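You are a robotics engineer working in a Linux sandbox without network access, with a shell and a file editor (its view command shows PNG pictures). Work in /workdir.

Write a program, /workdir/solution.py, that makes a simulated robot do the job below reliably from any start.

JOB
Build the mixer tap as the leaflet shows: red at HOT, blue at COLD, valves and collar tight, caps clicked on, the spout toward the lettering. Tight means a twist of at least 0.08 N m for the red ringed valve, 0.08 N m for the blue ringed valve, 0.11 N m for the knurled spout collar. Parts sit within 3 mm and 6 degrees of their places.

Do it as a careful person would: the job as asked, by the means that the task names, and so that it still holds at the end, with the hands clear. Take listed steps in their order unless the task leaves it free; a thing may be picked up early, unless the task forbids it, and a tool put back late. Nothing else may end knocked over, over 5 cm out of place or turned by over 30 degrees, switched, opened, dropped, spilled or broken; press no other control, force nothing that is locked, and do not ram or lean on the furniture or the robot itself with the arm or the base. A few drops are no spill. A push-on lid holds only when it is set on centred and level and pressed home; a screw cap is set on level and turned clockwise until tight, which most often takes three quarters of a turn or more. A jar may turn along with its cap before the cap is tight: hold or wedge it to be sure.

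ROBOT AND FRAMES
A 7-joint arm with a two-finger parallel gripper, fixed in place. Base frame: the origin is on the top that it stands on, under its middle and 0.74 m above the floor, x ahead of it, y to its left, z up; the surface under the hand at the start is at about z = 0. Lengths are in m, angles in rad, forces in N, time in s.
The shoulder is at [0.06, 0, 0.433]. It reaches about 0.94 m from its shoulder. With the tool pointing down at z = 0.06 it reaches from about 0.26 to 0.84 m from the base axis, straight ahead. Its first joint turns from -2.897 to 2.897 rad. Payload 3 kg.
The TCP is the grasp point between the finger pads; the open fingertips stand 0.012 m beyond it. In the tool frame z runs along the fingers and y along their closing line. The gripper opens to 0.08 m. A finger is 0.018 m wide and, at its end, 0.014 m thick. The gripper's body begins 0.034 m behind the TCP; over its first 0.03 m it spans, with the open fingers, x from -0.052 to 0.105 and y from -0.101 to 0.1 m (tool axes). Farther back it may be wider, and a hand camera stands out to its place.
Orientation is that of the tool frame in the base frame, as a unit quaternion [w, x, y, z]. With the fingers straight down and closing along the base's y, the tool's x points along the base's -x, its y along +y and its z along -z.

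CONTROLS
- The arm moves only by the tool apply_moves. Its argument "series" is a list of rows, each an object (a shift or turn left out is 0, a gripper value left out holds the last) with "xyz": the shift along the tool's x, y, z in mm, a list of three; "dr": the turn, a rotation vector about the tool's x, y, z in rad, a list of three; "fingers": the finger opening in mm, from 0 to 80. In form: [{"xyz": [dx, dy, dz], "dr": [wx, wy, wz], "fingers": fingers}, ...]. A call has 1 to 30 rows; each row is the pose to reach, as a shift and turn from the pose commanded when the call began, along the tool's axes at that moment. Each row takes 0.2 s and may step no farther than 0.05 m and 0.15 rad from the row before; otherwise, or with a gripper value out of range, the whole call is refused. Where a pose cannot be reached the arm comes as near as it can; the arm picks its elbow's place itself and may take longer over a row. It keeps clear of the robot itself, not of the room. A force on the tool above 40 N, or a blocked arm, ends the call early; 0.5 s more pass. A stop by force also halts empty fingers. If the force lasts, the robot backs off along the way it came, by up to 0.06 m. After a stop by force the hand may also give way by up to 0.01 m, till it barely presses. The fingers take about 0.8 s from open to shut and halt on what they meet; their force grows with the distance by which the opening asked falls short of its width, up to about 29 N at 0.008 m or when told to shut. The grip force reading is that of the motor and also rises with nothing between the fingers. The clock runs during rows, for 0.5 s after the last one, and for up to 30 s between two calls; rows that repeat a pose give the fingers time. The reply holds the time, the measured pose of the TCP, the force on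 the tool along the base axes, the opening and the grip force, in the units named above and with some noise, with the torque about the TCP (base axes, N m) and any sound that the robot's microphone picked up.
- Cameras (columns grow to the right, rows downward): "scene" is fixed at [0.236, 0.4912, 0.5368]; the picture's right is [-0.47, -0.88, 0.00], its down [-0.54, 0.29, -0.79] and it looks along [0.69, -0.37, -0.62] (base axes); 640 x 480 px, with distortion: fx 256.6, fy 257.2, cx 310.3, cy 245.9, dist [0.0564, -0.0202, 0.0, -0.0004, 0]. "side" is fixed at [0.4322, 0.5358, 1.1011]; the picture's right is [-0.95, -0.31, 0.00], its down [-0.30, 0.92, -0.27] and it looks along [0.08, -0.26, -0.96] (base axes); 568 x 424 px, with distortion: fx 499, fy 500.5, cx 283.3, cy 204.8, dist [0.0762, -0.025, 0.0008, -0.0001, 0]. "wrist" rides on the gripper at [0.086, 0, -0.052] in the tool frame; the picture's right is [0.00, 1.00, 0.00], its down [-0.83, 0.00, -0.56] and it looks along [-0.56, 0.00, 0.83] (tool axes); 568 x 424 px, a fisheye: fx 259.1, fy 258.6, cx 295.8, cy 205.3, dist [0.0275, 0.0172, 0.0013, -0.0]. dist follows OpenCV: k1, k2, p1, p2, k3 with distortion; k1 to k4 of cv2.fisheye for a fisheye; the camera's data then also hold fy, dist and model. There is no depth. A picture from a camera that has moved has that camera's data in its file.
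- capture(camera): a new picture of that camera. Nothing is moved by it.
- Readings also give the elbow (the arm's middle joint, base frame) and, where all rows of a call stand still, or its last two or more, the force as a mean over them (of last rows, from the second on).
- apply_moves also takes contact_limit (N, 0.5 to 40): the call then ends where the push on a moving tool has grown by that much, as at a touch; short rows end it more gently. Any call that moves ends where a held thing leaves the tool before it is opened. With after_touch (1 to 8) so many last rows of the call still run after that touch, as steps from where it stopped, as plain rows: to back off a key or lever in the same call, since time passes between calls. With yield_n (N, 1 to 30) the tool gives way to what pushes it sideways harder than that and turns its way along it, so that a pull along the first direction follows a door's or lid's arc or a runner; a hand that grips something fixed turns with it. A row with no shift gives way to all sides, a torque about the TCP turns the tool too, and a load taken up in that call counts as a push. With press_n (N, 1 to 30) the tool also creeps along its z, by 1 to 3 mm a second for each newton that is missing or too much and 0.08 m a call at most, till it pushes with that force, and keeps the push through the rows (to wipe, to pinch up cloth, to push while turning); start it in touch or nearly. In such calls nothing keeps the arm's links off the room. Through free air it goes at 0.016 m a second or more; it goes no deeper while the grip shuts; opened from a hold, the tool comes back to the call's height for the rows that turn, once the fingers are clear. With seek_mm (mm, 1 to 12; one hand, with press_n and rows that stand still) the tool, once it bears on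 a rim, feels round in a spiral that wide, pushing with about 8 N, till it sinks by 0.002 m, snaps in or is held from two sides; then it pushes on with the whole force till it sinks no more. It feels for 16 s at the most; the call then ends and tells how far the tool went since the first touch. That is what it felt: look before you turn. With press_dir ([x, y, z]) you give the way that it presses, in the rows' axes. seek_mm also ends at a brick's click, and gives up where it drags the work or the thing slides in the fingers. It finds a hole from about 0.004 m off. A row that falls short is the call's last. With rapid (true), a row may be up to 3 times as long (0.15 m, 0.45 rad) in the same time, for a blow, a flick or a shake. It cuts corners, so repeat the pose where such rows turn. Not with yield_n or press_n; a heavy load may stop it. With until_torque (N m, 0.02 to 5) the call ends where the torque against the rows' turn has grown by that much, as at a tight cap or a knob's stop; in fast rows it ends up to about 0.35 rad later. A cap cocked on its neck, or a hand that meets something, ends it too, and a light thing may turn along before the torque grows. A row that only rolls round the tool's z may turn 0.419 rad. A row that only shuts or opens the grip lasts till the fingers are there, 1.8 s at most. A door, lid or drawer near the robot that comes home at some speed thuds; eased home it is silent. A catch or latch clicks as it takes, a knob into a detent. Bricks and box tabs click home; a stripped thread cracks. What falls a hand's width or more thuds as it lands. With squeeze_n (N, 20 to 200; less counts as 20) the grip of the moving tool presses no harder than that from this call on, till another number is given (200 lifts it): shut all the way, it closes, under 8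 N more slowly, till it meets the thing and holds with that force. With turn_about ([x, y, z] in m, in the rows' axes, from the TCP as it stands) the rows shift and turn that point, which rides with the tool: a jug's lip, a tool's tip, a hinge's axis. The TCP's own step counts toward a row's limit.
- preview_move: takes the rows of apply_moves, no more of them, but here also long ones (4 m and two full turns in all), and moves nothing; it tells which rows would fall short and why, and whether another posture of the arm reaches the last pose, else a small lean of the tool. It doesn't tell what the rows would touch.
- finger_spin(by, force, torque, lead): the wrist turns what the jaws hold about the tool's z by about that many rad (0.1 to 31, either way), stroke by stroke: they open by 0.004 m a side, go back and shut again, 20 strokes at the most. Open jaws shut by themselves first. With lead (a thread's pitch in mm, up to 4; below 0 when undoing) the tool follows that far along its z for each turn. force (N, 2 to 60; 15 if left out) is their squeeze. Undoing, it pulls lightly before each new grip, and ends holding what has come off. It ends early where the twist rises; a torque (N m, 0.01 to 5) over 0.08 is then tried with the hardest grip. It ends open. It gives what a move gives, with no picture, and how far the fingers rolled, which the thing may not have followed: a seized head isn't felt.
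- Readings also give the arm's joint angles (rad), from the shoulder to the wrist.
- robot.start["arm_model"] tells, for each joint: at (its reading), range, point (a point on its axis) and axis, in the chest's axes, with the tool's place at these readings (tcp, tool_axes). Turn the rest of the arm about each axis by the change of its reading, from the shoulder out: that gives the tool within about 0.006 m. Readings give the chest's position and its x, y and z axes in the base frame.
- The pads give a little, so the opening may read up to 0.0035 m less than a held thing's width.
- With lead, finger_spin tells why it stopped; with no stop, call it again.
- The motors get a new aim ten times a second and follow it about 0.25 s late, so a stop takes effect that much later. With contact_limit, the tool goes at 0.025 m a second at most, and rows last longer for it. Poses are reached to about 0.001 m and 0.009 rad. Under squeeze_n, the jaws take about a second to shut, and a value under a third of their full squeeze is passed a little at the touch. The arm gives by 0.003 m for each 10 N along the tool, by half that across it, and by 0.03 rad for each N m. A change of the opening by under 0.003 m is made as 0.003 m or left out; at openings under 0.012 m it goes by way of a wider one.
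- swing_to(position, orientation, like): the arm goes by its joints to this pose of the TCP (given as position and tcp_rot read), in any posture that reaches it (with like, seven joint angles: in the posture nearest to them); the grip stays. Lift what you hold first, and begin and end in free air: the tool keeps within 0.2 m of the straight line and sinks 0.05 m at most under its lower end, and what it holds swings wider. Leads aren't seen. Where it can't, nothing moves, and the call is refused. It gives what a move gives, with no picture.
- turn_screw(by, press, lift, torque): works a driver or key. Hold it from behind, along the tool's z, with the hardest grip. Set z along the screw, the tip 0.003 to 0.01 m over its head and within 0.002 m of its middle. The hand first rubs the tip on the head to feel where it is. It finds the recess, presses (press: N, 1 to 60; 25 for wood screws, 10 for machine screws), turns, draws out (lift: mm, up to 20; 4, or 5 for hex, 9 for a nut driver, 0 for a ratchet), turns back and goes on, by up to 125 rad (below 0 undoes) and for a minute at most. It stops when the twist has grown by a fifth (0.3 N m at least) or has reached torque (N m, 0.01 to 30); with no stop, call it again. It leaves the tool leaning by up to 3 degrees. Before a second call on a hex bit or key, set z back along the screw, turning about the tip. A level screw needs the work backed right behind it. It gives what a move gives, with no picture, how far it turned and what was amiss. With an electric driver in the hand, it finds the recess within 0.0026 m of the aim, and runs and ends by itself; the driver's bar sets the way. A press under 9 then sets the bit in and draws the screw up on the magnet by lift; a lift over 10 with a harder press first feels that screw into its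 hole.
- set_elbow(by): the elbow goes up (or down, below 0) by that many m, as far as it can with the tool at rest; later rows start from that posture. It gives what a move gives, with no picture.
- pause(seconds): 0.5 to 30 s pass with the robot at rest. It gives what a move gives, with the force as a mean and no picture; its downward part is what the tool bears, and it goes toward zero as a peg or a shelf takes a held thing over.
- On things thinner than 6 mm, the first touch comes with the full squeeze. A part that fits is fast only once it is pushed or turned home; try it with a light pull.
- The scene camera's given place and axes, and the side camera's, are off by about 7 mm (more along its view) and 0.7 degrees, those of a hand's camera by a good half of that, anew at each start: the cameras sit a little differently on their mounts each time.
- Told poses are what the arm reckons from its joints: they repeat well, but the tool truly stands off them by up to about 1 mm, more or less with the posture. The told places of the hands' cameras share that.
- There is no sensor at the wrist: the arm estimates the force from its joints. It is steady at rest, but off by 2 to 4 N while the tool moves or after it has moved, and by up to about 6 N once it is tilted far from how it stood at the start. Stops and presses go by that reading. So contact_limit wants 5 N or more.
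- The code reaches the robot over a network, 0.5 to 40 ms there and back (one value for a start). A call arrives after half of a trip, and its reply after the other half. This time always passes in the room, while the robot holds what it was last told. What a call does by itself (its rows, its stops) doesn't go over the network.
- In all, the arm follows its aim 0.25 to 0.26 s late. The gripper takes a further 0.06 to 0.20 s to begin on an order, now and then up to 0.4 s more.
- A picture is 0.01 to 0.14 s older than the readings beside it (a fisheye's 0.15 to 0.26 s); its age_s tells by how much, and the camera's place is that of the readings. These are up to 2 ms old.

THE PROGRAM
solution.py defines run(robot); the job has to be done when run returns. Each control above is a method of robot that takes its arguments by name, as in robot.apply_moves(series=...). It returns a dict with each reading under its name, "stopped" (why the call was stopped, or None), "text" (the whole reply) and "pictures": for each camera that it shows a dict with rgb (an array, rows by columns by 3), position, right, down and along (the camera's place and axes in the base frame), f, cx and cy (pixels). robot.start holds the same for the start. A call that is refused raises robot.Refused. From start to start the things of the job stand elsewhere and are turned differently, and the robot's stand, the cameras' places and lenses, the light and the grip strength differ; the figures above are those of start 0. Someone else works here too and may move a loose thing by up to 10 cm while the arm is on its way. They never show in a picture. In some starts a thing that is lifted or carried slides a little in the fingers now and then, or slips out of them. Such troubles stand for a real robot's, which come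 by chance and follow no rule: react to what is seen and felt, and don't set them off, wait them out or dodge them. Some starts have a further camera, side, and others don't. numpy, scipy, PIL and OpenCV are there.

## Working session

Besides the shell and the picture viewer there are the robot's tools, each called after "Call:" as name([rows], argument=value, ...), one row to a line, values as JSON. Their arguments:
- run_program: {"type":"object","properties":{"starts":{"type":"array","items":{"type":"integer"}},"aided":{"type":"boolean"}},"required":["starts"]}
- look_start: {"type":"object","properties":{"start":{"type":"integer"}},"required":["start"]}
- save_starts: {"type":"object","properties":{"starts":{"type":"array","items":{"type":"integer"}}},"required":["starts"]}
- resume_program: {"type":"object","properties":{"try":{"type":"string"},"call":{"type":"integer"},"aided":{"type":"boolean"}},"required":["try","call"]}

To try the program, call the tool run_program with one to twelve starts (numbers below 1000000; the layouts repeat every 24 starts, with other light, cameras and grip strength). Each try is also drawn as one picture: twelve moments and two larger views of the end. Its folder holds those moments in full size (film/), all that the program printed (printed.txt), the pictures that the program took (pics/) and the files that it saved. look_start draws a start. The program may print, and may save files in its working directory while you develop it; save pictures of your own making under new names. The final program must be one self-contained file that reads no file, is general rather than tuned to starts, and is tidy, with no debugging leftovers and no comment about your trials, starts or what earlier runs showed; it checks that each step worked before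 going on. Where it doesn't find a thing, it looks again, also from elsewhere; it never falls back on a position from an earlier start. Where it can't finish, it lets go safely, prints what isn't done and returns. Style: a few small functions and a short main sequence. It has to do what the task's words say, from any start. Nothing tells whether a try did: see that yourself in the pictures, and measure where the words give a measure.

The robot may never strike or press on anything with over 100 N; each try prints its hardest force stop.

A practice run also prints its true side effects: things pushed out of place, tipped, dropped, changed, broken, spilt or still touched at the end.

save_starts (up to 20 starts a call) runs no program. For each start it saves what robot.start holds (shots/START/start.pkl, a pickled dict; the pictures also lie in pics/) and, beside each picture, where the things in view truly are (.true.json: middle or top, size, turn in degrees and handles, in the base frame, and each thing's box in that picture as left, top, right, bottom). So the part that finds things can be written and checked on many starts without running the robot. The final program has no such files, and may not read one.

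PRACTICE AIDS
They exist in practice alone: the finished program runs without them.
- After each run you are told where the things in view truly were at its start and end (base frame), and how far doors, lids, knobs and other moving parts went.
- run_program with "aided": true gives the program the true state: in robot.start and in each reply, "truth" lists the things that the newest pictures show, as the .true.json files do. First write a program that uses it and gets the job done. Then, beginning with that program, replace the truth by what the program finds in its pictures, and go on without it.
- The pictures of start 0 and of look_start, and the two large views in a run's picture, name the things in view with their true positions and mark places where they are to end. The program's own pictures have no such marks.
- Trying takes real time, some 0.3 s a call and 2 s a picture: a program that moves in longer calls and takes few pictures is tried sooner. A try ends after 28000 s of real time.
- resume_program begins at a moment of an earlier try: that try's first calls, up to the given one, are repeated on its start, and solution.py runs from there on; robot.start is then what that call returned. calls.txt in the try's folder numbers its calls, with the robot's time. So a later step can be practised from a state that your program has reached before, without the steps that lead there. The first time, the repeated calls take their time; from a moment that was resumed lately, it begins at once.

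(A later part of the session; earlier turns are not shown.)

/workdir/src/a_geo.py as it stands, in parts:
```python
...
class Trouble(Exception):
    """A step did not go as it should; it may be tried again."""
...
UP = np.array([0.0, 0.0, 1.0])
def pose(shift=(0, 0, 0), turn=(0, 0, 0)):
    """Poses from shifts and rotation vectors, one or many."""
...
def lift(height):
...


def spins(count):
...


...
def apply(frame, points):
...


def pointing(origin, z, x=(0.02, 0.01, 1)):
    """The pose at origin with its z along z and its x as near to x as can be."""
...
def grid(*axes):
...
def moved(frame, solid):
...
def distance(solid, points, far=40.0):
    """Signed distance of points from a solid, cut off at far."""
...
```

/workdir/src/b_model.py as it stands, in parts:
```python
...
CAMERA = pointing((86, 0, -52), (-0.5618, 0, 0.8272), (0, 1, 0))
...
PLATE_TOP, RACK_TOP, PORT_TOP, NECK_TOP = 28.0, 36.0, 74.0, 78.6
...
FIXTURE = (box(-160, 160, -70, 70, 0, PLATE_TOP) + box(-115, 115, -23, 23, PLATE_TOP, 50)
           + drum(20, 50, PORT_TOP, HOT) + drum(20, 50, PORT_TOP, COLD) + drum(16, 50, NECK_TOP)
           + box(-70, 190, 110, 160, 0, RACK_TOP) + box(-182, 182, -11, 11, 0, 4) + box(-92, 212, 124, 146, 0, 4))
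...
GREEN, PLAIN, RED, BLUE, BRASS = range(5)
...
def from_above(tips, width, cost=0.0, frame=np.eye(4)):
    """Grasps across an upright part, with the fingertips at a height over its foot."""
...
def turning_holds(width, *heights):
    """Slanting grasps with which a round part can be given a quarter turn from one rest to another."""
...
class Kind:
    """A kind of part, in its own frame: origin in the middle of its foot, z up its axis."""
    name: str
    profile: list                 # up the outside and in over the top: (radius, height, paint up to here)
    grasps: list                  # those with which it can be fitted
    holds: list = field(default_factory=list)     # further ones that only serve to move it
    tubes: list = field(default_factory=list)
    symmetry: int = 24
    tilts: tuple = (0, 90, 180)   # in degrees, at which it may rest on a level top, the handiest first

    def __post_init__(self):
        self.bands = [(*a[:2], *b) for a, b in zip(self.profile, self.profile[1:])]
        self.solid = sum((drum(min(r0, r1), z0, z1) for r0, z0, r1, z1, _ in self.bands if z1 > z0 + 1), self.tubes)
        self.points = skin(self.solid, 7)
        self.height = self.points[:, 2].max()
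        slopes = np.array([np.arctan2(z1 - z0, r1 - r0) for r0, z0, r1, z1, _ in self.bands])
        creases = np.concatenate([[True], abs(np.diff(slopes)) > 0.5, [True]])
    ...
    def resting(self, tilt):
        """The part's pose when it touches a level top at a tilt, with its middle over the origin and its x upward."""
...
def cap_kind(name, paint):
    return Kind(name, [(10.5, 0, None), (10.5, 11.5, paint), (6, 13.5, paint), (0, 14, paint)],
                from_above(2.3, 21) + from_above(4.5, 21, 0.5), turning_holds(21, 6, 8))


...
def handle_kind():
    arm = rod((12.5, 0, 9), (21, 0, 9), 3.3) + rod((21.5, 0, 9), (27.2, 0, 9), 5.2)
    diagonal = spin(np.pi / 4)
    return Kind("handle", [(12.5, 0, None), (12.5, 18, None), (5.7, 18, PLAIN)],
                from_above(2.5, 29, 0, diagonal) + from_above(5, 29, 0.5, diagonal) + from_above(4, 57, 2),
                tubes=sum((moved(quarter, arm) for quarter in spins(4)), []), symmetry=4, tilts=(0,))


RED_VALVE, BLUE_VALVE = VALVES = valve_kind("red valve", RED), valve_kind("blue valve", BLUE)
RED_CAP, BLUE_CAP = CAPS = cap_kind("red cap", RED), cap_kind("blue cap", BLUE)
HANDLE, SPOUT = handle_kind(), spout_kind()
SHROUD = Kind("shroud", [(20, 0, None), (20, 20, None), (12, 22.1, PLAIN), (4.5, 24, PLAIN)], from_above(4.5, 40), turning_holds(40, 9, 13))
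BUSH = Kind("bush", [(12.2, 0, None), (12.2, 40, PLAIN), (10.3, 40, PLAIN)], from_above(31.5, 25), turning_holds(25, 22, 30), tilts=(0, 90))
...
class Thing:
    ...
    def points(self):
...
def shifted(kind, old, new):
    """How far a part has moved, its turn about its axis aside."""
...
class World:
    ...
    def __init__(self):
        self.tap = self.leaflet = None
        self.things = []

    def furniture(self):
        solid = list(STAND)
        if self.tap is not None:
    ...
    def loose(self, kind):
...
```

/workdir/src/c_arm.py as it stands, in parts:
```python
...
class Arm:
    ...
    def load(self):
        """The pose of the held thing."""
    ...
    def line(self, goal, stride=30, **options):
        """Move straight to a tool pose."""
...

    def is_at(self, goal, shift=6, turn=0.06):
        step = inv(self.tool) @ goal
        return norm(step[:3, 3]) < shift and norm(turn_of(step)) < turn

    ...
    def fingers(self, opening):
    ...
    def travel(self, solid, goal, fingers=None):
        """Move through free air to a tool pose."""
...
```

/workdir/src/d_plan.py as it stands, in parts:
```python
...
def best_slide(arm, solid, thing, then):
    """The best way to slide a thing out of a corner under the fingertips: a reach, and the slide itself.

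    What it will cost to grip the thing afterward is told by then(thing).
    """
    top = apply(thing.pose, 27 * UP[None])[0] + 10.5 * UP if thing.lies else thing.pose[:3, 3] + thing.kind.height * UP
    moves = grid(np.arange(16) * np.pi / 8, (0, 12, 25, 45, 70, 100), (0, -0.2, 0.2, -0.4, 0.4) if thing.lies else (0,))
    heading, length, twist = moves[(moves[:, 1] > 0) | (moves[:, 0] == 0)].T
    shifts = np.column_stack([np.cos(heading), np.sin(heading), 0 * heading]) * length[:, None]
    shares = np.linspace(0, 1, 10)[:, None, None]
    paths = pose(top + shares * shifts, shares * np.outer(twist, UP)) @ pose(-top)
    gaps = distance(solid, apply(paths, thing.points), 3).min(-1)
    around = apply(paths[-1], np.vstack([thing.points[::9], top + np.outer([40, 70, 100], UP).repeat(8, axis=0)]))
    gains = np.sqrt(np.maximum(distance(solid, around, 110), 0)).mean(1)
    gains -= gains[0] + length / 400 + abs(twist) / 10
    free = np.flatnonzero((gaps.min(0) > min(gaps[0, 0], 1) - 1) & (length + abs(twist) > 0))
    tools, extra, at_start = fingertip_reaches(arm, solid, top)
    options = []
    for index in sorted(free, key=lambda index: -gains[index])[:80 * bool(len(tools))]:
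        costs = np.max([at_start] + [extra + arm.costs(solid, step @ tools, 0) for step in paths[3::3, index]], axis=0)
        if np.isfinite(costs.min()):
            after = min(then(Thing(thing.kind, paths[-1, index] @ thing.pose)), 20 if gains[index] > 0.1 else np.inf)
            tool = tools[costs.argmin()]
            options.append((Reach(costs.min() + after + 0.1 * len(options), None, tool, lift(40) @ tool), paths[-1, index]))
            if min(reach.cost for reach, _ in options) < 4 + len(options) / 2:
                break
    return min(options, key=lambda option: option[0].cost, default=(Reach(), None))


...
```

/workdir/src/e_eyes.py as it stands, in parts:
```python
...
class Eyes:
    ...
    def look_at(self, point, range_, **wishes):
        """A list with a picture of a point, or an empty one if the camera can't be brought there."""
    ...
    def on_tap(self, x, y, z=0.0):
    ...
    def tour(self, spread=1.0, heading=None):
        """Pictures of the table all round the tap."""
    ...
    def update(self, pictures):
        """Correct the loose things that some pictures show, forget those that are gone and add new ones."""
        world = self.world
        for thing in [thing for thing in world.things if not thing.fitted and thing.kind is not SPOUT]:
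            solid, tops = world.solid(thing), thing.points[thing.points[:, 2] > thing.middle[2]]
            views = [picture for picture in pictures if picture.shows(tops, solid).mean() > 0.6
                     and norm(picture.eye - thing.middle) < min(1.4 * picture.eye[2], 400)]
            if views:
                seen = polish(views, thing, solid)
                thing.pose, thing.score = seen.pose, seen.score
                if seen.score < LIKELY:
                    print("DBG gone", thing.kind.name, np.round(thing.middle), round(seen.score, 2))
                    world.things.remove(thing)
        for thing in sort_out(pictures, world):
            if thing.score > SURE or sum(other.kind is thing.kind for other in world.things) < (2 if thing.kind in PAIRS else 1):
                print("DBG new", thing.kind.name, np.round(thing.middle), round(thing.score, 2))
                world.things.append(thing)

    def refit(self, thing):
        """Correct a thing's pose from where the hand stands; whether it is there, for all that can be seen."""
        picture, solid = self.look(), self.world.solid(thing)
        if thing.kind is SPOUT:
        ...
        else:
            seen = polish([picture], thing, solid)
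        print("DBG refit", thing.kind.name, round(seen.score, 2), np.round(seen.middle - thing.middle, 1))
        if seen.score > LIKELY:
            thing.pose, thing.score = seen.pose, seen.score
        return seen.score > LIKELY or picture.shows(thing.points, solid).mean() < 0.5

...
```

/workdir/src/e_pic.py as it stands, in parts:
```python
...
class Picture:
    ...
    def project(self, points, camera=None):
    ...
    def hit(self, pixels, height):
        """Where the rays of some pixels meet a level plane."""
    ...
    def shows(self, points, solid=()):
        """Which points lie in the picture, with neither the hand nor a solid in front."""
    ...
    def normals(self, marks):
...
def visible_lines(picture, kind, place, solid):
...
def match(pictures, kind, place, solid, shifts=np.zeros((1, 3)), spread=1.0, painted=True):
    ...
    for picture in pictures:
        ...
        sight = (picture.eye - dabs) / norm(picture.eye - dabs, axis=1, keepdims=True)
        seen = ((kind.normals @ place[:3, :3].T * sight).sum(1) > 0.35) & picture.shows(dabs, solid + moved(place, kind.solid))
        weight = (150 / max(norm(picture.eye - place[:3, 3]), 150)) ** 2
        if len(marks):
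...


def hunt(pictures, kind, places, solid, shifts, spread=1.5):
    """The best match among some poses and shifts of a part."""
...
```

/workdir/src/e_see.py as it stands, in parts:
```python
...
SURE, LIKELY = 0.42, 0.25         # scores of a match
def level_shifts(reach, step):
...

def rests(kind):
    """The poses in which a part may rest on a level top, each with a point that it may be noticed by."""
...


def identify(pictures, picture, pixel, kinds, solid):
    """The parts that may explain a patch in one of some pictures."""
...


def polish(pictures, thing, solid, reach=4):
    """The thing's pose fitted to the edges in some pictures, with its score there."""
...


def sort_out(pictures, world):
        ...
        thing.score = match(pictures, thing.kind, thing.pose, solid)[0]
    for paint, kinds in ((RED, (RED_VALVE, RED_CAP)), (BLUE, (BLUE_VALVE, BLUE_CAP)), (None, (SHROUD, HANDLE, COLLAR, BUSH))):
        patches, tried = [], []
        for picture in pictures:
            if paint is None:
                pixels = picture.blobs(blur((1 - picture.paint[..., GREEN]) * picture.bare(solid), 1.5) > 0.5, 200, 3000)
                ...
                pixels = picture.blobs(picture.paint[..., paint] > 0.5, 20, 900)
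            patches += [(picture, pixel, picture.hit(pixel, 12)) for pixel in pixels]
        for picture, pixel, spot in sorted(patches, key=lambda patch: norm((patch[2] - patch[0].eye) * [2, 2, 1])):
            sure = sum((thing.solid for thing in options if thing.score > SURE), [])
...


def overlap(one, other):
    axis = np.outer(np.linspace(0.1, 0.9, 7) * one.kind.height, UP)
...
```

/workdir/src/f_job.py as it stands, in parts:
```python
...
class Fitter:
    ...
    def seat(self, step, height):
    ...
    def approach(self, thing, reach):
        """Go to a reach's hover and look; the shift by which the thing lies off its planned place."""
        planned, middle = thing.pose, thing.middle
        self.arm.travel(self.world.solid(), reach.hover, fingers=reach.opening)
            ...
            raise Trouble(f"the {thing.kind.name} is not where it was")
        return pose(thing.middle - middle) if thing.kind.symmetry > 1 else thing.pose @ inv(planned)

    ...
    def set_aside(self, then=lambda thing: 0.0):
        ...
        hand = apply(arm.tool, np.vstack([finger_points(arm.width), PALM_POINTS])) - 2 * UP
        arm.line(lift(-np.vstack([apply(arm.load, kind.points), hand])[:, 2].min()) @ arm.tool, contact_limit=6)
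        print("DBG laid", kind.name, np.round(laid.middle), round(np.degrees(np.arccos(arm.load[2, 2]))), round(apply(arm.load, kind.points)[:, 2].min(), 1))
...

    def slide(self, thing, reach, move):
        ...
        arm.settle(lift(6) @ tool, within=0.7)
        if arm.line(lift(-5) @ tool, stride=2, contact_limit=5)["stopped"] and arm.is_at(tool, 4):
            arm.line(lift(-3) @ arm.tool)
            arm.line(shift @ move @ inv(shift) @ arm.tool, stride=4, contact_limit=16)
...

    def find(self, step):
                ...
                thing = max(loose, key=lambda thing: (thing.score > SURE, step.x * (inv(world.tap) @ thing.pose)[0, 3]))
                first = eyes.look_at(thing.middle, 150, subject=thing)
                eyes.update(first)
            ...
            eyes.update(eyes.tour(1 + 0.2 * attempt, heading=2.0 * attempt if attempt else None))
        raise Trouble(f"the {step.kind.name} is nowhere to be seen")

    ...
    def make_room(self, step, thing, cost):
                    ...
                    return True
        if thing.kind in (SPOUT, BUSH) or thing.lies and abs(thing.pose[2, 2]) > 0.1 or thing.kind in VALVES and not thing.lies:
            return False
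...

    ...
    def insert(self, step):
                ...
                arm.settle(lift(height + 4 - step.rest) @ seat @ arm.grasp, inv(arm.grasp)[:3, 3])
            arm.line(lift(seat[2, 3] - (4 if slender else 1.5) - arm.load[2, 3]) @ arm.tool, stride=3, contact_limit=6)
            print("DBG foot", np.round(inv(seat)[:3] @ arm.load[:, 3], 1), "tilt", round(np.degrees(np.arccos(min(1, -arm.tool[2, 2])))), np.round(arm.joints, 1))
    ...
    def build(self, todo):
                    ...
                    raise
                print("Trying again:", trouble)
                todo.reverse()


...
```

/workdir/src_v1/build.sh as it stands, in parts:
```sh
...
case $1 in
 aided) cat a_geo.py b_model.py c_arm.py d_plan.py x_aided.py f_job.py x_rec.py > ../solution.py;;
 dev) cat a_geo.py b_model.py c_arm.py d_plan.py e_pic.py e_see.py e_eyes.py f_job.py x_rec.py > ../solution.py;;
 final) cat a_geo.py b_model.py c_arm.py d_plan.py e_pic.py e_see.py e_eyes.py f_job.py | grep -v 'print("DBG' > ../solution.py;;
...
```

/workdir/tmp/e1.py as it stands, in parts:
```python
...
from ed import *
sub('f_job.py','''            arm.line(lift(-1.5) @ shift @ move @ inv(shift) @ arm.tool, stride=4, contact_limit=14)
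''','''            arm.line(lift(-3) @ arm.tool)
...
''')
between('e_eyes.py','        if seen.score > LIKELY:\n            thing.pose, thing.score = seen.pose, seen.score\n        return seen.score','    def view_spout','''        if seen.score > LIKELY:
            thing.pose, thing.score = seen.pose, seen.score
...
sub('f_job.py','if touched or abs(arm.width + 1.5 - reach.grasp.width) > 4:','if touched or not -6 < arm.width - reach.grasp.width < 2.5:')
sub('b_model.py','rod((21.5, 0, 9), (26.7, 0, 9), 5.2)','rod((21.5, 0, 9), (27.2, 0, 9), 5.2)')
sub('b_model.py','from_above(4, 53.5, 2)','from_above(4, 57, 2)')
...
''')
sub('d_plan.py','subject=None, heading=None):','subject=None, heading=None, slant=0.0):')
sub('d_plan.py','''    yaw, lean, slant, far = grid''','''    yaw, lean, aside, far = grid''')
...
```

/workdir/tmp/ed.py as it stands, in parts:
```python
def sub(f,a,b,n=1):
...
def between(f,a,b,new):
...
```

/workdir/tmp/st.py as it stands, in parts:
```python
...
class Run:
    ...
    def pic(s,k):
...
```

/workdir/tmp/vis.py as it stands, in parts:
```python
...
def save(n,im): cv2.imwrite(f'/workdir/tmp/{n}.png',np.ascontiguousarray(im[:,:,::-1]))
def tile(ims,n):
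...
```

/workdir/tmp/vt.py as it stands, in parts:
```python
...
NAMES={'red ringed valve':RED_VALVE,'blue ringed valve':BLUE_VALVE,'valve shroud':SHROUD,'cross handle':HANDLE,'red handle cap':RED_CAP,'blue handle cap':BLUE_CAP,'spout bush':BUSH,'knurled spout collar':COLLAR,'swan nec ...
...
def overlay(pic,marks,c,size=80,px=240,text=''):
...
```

Call:
resume_program(try="033_start74", call=233, aided=true)

```text
start 74: the program ran to its end; ended at 402 s after 24 calls; force stops 0; side effects: none; picture: runs/034_start74/film.png
truly, at the start (base frame, m): valve shroud middle [0.468, 0.34, 0.012], turned 32.0 degrees; cross handle middle [0.839, 0.177, 0.009], turned 109.0 degrees; valve shroud middle [0.331, -0.104, 0.012], turned 106.0 degrees; cross handle middle [0.354, 0.216, 0.009], turned 94.0 degrees; spout bush middle [0.639, 0.379, 0.02], turned -57.0 degrees; swan neck spout middle [0.558, -0.086, 0.106], turned -45.0 degrees; red ringed valve middle [0.705, -0.039, 0.011], turned 94.0 degrees; red handle cap middle [0.778, 0.4, 0.007], turned 37.0 degrees; blue ringed valve middle [0.622, 0.05, 0.011], turned -40.0 degrees; blue handle cap middle [0.485, -0.023, 0.007], turned 147.0 degrees; knurled spout collar middle [0.356, -0.009, 0.014], turned 111.0 degrees
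truly, at the end (base frame, m): valve shroud middle [0.425, 0.335, 0.012], turned -88.0 degrees; cross handle middle [0.839, 0.177, 0.009], turned 109.0 degrees; valve shroud middle [0.359, 0.022, 0.02], turned 0.0 degrees; cross handle middle [0.343, 0.185, 0.009], turned -127.0 degrees; spout bush middle [0.57, 0.42, 0.012], turned 0.0 degrees; swan neck spout middle [0.558, -0.086, 0.106], turned -45.0 degrees; red ringed valve middle [0.705, -0.039, 0.011], turned 94.0 degrees; red handle cap middle [0.778, 0.4, 0.007], turned 37.0 degrees; blue ringed valve middle [0.622, 0.05, 0.011], turned -40.0 degrees; blue handle cap middle [0.485, -0.023, 0.007], turned 147.0 degrees; knurled spout collar middle [0.471, 0.351, 0.014], turned -43.0 degrees
 0
 180 | cpu 1
```

```bash
cd /workdir/tmp; python3 - <<'EOF'
from st import *
R=Run('034_start74'); ims=[]; R.log=[l for l in R.log if l['cam']=='wrist']
import glob
R.files=sorted(glob.glob(R.dir+'/pics/*wrist.png'),key=lambda x:int(x.split('/')[-1].split('_')[0]))[-len(R.log):]
for k,l in enumerate(R.log):
    if not l['state']: continue
    p=R.pic(k); t=min([t for t in l['truth'] if t['name']=='cross handle'],key=lambda t:norm(np.array(t['centre'])*1000-p.eye))
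    c=np.array(t['centre'])*1000; th=polish([p],Thing(HANDLE,pose(c*[1,1,0],np.radians(t['yaw'])*UP)),[])
    ims.append(overlay(p,apply(th.pose,visible_lines(p,HANDLE,th.pose,[]))[::2],c,64,340,f"{t['tilt']} {th.score:.2f}"))
vis.save('a',vis.tile(ims,3))
EOF
```

```text
(no output)
```

View /workdir/tmp/a.png

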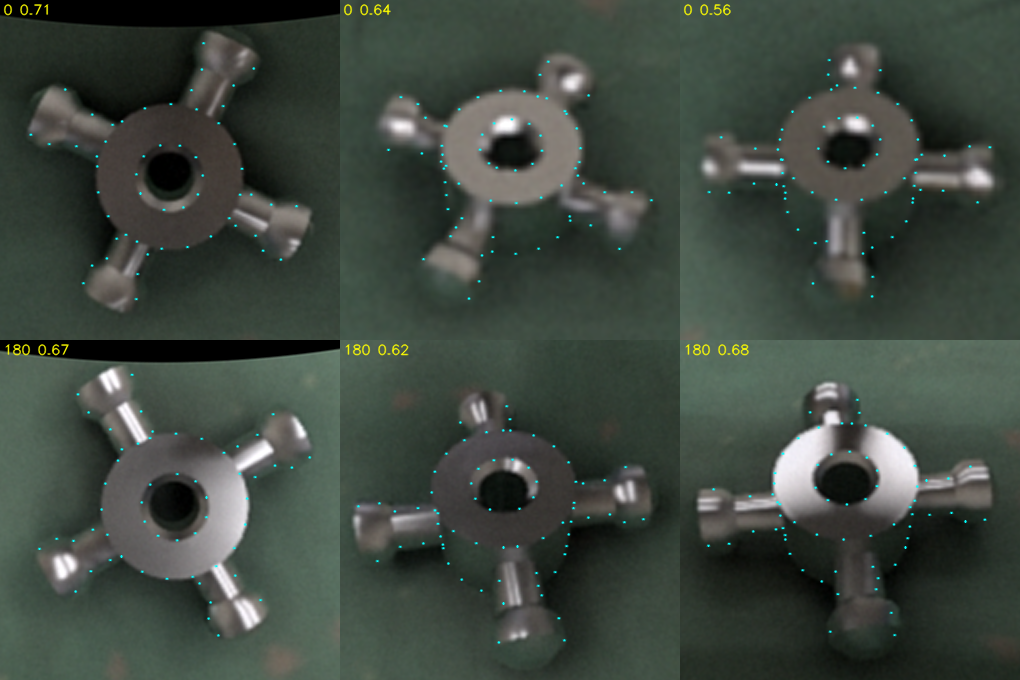

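```bash
cd /workdir/tmp
python3 - <<'EOF'
from ed import *
sub('b_model.py','''    tilts: tuple = (0, 90, 180) ''','''    chrome: bool = False
    tilts: tuple = (0, 90, 180) ''')
sub('b_model.py','# up the outside and in over the top: (radius','# out over the foot, up and in over the top: (radius')
sub('b_model.py','[(10.5, 0, None), (10.5, 11.5, paint)','[(5.5, 0, None), (10.5, 0, paint), (10.5, 11.5, paint)')
sub('b_model.py','symmetry=4, tilts=(0,))','symmetry=4, chrome=True, tilts=(0,))')
between('b_model.py','SHROUD = Kind(','PAIRS =','''SHROUD = Kind("shroud", [(14, 0, None), (20, 0, PLAIN), (20, 20, PLAIN), (18.3, 22.4, None), (15.5, 23.8, None), (4.5, 24, PLAIN)],
              from_above(4.5, 40), turning_holds(40, 9, 13), chrome=True)
BUSH = Kind("bush", [(10.3, 0, None), (12.2, 0, PLAIN), (12.2, 40, PLAIN), (10.3, 40, PLAIN)],
            from_above(31.5, 25), turning_holds(25, 22, 30), tilts=(0, 90))
COLLAR = Kind("collar", [(17.5, 0, None), (21, 0, PLAIN), (21, 23, PLAIN), (17, 27, PLAIN), (11.5, 27, PLAIN)],
              from_above(10, 42), turning_holds(42, 10, 15), chrome=True)
PAINTED = {RED: (RED_VALVE, RED_CAP), BLUE: (BLUE_VALVE, BLUE_CAP), PLAIN: (SHROUD, HANDLE, COLLAR, BUSH)}
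''')
sub('b_model.py','''        self.things = []

''','''        self.things = []
        self.upset = set()        # the kinds of part that may have tumbled

''')
sub('e_pic.py','''        seen = ((kind.normals @ place[:3, :3].T * sight).sum(1) > 0.35) & picture.shows(dabs, solid + moved(place, kind.solid))
''','''        normals = kind.normals @ place[:3, :3].T
        facing = (normals * sight).sum(1)
        mirrors_table = kind.chrome & (2 * facing * normals[:, 2] - sight[:, 2] < 0.3)
        seen = (facing > 0.35) & ~mirrors_table & picture.shows(dabs, solid + moved(place, kind.solid))
''')
between('e_see.py','def rests(kind)','def polish','''def rests(kind, upset):
    """The poses in which a part may rest on a level top, each with a point on its axis that it may be noticed by."""
    if kind in VALVES:
        lying = [pointing((0, 0, max(10.5, 8 * np.cos(up))), (np.cos(up), 0, np.sin(up)), UP) for up in (0, 0.6)]
        return [(pose(), 36)] + [(turn @ rest, height) for rest, height in zip(lying + lying[:1], (36, 36, 3)) for turn in spins(24)]
    return [(turn @ kind.resting(tilt), kind.height / 2 if tilt else kind.height - 4)
            for tilt in kind.tilts if kind in upset or not tilt for turn in spins(24)[:24 if tilt == 90 else 6 if kind is HANDLE else 1]]


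def identify(pictures, picture, spot, level, kinds, upset, solid, reach=8):
    """The parts that may explain what one of some pictures shows at a spot, if they rest at some level."""
    options, pixel = [], picture.project(spot)
    for kind in kinds:
        for rest, height in rests(kind, upset):
            point = apply(rest, height * UP[None])[0]
            place = pose(picture.hit(pixel, point[2] + level) - point) @ rest
            if picture.shows(apply(place, height * UP[None]), solid)[0] and distance(solid, apply(place, kind.points)).min() > 1 - reach:
                options.append(hunt([picture], kind, [place], solid, level_shifts(reach, 2)))
    options = sorted(options, key=lambda thing: -thing.score)[:6 if set(kinds) & upset else 3]
    return [polish(pictures, thing, solid) for thing in options if thing.score > 0.15]


def recognise(pictures, thing, upset, solid):
    """What some close pictures show in the place of a thing: the thing itself, or one that it was mistaken for."""
    options = [polish(pictures, thing, solid)]
    if thing.kind not in VALVES:
        kinds = next(kinds for kinds in PAINTED.values() if thing.kind in kinds)
        others = identify(pictures, pictures[-1], options[0].middle, thing.points[:, 2].min(),
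                          [kind for kind in kinds if kind not in VALVES], upset, solid)
        options += [other for other in others if other.score > options[0].score + 0.02]
    return max(options, key=lambda option: option.score)


''')
between('e_see.py','    for paint, kinds in ((RED','        patches, tried','    for paint, kinds in PAINTED.items():\n')
sub('e_see.py','if paint is None:','if paint == PLAIN:')
sub('e_see.py','for picture, pixel, spot in sorted(patches, key=lambda patch: norm((patch[2] - patch[0].eye) * [2, 2, 1])):','for picture, spot in sorted(patches, key=lambda patch: norm((patch[1] - patch[0].eye) * [2, 2, 1])):')
sub('e_see.py','patches += [(picture, pixel, picture.hit(pixel, 12)) for pixel in pixels]','patches += [(picture, spot) for spot in picture.hit(pixels, 12)]')
sub('e_see.py','identify(pictures, picture, pixel, kinds, solid)','identify(pictures, picture, spot, 0, kinds, world.upset, solid)')
sub('e_see.py','def overlap(','''def search_tops(pictures, world, kind):
    """A list with the part of a kind that lies on the tap's plate, body or rack, if there is one."""
    solid, options = world.solid(), []
    tops = [grid(np.arange(-140, 141, 35), (-47, 47), [PLATE_TOP]), grid((-140, 140), [0], [PLATE_TOP]),
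            grid((-45, 45), [0], [50]), grid(np.arange(-50, 171, 36), [135], [RACK_TOP])]
    for top in apply(world.tap, np.vstack(tops)):
        views = [picture for picture in pictures if picture.shows(top[None] + 10 * UP, solid)[0]]
        if views:
            picture = min(views, key=lambda view: norm(view.eye - top))
            options += identify(pictures, picture, top + 10 * UP, top[2], [kind], world.upset, solid, reach=24)
    options = [thing for thing in options if thing.score > SURE and distance(solid, thing.points).min() > -3]
    return sorted(options, key=lambda thing: -thing.score)[:1]


def overlap(''')
between('e_eyes.py','''            if views:
                seen = polish''','        for thing in sort_out','''            if views:
                close = min(norm(picture.eye - thing.middle) for picture in views) < 230
                seen = recognise(views, thing, world.upset, solid) if close else polish(views, thing, solid)
                print("DBG now", thing.kind.name, thing.rank, "is", seen.kind.name, seen.rank, round(seen.score, 2)) if (seen.kind, seen.rank) != (thing.kind, thing.rank) else 0
                thing.kind, thing.pose, thing.score = seen.kind, seen.pose, seen.score
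                if seen.score < LIKELY:
                    print("DBG gone", thing.kind.name, np.round(thing.middle), round(seen.score, 2))
                    world.things.remove(thing)
''')
sub('e_eyes.py','    def refit(self, thing):','''    def search(self, kind, attempt):
        """Look all over for a part of a kind, farther out and from other sides with each attempt."""
        world = self.world
        world.upset.add(kind)
        heading = 2.0 * attempt if attempt else None
        self.update(self.look_at(self.arm.tool[:3, 3] * [1, 1, 0], 270) + self.tour(1 + 0.2 * attempt, heading))
        if not world.loose(kind):
            world.things += search_tops(sum((self.look_at(self.on_tap(x, y, 40), 200, heading=heading)
                                             for x, y in grid((-100, 100), (-45, 90))), []), world, kind)

    def refit(self, thing):''')
sub('e_eyes.py','''            seen = polish([picture], thing, solid)
        print("DBG refit", thing.kind.name, round(seen.score, 2), np.round(seen.middle - thing.middle, 1))
        if seen.score > LIKELY:
            thing.pose, thing.score = seen.pose, seen.score
''','''            seen = recognise([picture], thing, self.world.upset, solid)
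        print("DBG refit", thing.kind.name, round(seen.score, 2), np.round(seen.middle - thing.middle, 1))
        print("DBG now", thing.kind.name, thing.rank, "is", seen.kind.name, seen.rank, round(seen.score, 2)) if (seen.kind, seen.rank) != (thing.kind, thing.rank) else 0
        if seen.score > LIKELY:
            thing.kind, thing.pose, thing.score = seen.kind, seen.pose, seen.score
''')
between('f_job.py','        planned, middle = thing.pose, thing.middle','        return pose(thing.middle - middle)','''        planned = replace(thing)
        self.arm.travel(self.world.solid(), reach.hover, fingers=reach.opening)
        self.arm.fingers(reach.opening)
        if (not self.eyes.refit(thing) or thing.kind is not planned.kind
                or shifted(thing.kind, planned.pose, thing.pose) > (14 if thing.kind is SPOUT else 4)):
            raise Trouble(f"the {planned.kind.name} is not where it was")
''')
sub('f_job.py','return pose(thing.middle - middle) if thing.kind.symmetry > 1 else thing.pose @ inv(planned)','return pose(thing.middle - planned.middle) if thing.kind.symmetry > 1 else thing.pose @ inv(planned.pose)')
between('f_job.py','                first = eyes.look_at(thing.middle','        raise Trouble(f"the {step.kind.name} is nowhere','''                slant = 0.0 if thing.kind in VALVES else 0.35
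                first = eyes.look_at(thing.middle, 150, subject=thing, slant=slant)
                eyes.update(first)
                if thing in world.things and (thing.score < SURE + 0.1 or thing.kind in world.upset):
                    eyes.update(first + eyes.look_at(thing.middle, 150, subject=thing, slant=slant, avoid=[view.eye for view in first]))
                print("DBG found", thing.kind.name, round(thing.score, 2), np.round(thing.middle), thing.rank)
                if thing in world.loose(step.kind):
                    return thing
            eyes.search(step.kind, attempt)
''')
sub('f_job.py','''                print("Trying again:", trouble)
''','''                print("Trying again:", trouble)
                self.world.upset.add(todo[0].kind)
''')
# lowering with a second try after a false touch
sub('c_arm.py','    def is_at(self','''    def lower(self, depth, stride=30):
        """Go down by a depth or till something bears the hand; a first touch may be a false one."""
        goal = lift(-depth) @ self.tool
        for _ in range(2):
            if not self.line(goal, stride, contact_limit=6)["stopped"] or self.tool[2, 3] < goal[2, 3] + 3:
                break

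    def is_at(self''')
sub('f_job.py','arm.line(lift(-np.vstack([apply(arm.load, kind.points), hand])[:, 2].min()) @ arm.tool, contact_limit=6)','arm.lower(np.vstack([apply(arm.load, kind.points), hand])[:, 2].min())')
sub('f_job.py','arm.line(lift(seat[2, 3] - (4 if slender else 1.5) - arm.load[2, 3]) @ arm.tool, stride=3, contact_limit=6)','arm.lower(arm.load[2, 3] - seat[2, 3] + (4 if slender else 1.5), stride=3)')
between('f_job.py','        if arm.line(lift(-5) @ tool, stride=2','            arm.line(lift(-3)','''        arm.line(lift(-9) @ tool, stride=2, contact_limit=5)
        if arm.tool[2, 3] < tool[2, 3] + 4:
''')
sub('d_plan.py','''    top = apply(thing.pose, 27 * UP[None])[0] + 10.5 * UP if thing.lies else thing.pose[:3, 3] + thing.kind.height * UP
''','''    top = apply(thing.pose, (27 if thing.kind in VALVES else thing.kind.height / 2) * UP[None])[0]
    top[2] = thing.points[:, 2].max() - 0.8 * (thing.kind in VALVES)
''')
sub('f_job.py','if thing.kind in (SPOUT, BUSH) or thing.lies and abs(thing.pose[2, 2]) > 0.1 or thing.kind in VALVES and not thing.lies:','if thing.kind is SPOUT or thing.kind in VALVES and abs(thing.pose[2, 2]) > 0.1:')
EOF
cat > t11.py <<'EOF'
from st import *
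import collections
# single close views: score of each hypothesis for each truly present round part
def hyp(p,c,kinds):
    out={}
    for kind in kinds:
        for tilt in kind.tilts:
            rs=[(t@kind.resting(tilt)) for t in spins(24)[:24 if tilt==90 else 6 if kind is HANDLE else 1]]
            o=sorted([hunt([p],kind,[pose(c*[1,1,0])@r],[],level_shifts(6,2)) for r in rs],key=lambda t:-t.score)[:2]
            out[kind.name[-6:],tilt]=max(polish([p],t,[]).score for t in o)
    return out
S=collections.defaultdict(list)
for run,step in [('027_start%d'%s,1) for s in (72,75,76,78,81,83)]+[('032_start74',1),('033_start74',1)]:
    R=Run(run); n=collections.Counter()
    for k,l in enumerate(R.log):
        if not l['state'] or l['state']['held'] or l['tag'][1] not in('look_at','refit'): continue
        p=None
        for t in l['truth']:
            kind=NAMES.get(t['name']); c=np.array(t['centre'])*1000; e=(l['state']['tool']@CAMERA)[:3,3]
            if kind in (SHROUD,COLLAR,BUSH,HANDLE,*CAPS) and c[2]<25 and norm(c-e)<175:
                key=(kind.name[-6:],0 if kind is HANDLE else int(round(t['tilt']/90)*90))
                if n[key]>=4: continue
                p=p or R.pic(k)
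                if p.shows(c+level_shifts(22,11),moved(l['state']['tap'],FIXTURE)).mean()<1: continue
                n[key]+=1; h=hyp(p,c,[kind] if kind in CAPS else PAINTED[PLAIN]); own=h.pop(key); b=max(h,key=h.get)
                S[key].append((own,h[b],b,np.degrees(np.arctan2(norm((e-c)[:2]),(e-c)[2])),run[-2:],k))
for key,v in S.items():
    a=np.array([x[:2] for x in v]); print(key,len(v),'own %.2f..%.2f'%(a[:,0].min(),a[:,0].mean()),'margin mean %.2f'%(a[:,0]-a[:,1]).mean(),[(x[4],x[5],round(x[0],2).item(),round(x[1],2).item(),x[2],round(x[3])) for x in v if x[0]-x[1]<0.04])
EOF
time python3 t11.py
```

```text
('shroud', 0) 28 own 0.57..0.75 margin mean 0.16 [('76', 38, 0.57, 0.57, ('shroud', 180), 38)]
('ed cap', 0) 14 own 0.74..0.79 margin mean 0.09 [('72', 30, 0.8, 0.76, ('ed cap', 180), 39), ('72', 32, 0.79, 0.77, ('ed cap', 180), 41)]
('handle', 0) 22 own 0.36..0.62 margin mean 0.24 []
('ue cap', 0) 18 own 0.75..0.77 margin mean 0.10 []
('bush', 0) 15 own 0.73..0.79 margin mean 0.27 []
('collar', 0) 21 own 0.61..0.69 margin mean 0.09 [('78', 84, 0.61, 0.64, ('bush', 0), 5), ('83', 78, 0.62, 0.64, ('bush', 0), 5), ('83', 79, 0.63, 0.59, ('shroud', 180), 20)]
('collar', 180) 9 own 0.66..0.74 margin mean 0.11 [('74', 8, 0.69, 0.7, ('shroud', 180), 16)]
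('bush', 90) 5 own 0.69..0.73 margin mean 0.21 []
('shroud', 90) 6 own 0.42..0.53 margin mean 0.07 [('74', 26, 0.42, 0.52, ('bush', 90), 6), ('74', 27, 0.52, 0.51, ('bush', 90), 35), ('74', 7, 0.48, 0.45, ('bush', 90), 5)]
('shroud', 180) 4 own 0.69..0.72 margin mean 0.15 []
('collar', 90) 2 own 0.42..0.43 margin mean -0.07 [('74', 4, 0.42, 0.55, ('shroud', 0), 29), ('74', 5, 0.44, 0.44, ('shroud', 90), 54)]
real	0m58.924s
user	0m57.163s
sys	0m0.823s
```

```bash
cd /workdir; cat src/build.sh; wc -l src/*.py; ls
```

```text
#!/bin/bash
cd /workdir/src
case $1 in
 aided) cat a_geo.py b_model.py c_arm.py d_plan.py x_aided.py f_job.py x_rec.py > ../solution.py;;
 dev) cat a_geo.py b_model.py c_arm.py d_plan.py e_pic.py e_see.py e_eyes.py f_job.py x_rec.py > ../solution.py;;
 final) cat a_geo.py b_model.py c_arm.py d_plan.py e_pic.py e_see.py e_eyes.py f_job.py | grep -v 'print("DBG' > ../solution.py;;
esac
python3 -m py_compile ../solution.py && wc -l ../solution.py
  157 src/a_geo.py
  213 src/b_model.py
  232 src/c_arm.py
  135 src/d_plan.py
  180 src/e_eyes.py
  176 src/e_pic.py
  180 src/e_see.py
  375 src/f_job.py
   54 src/x_aided.py
   19 src/x_collect.py
   35 src/x_rec.py
 1756 total
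__pycache__
pics
runs
shots
solution.py
src
src_bak_024
src_v1
start0
tmp
```

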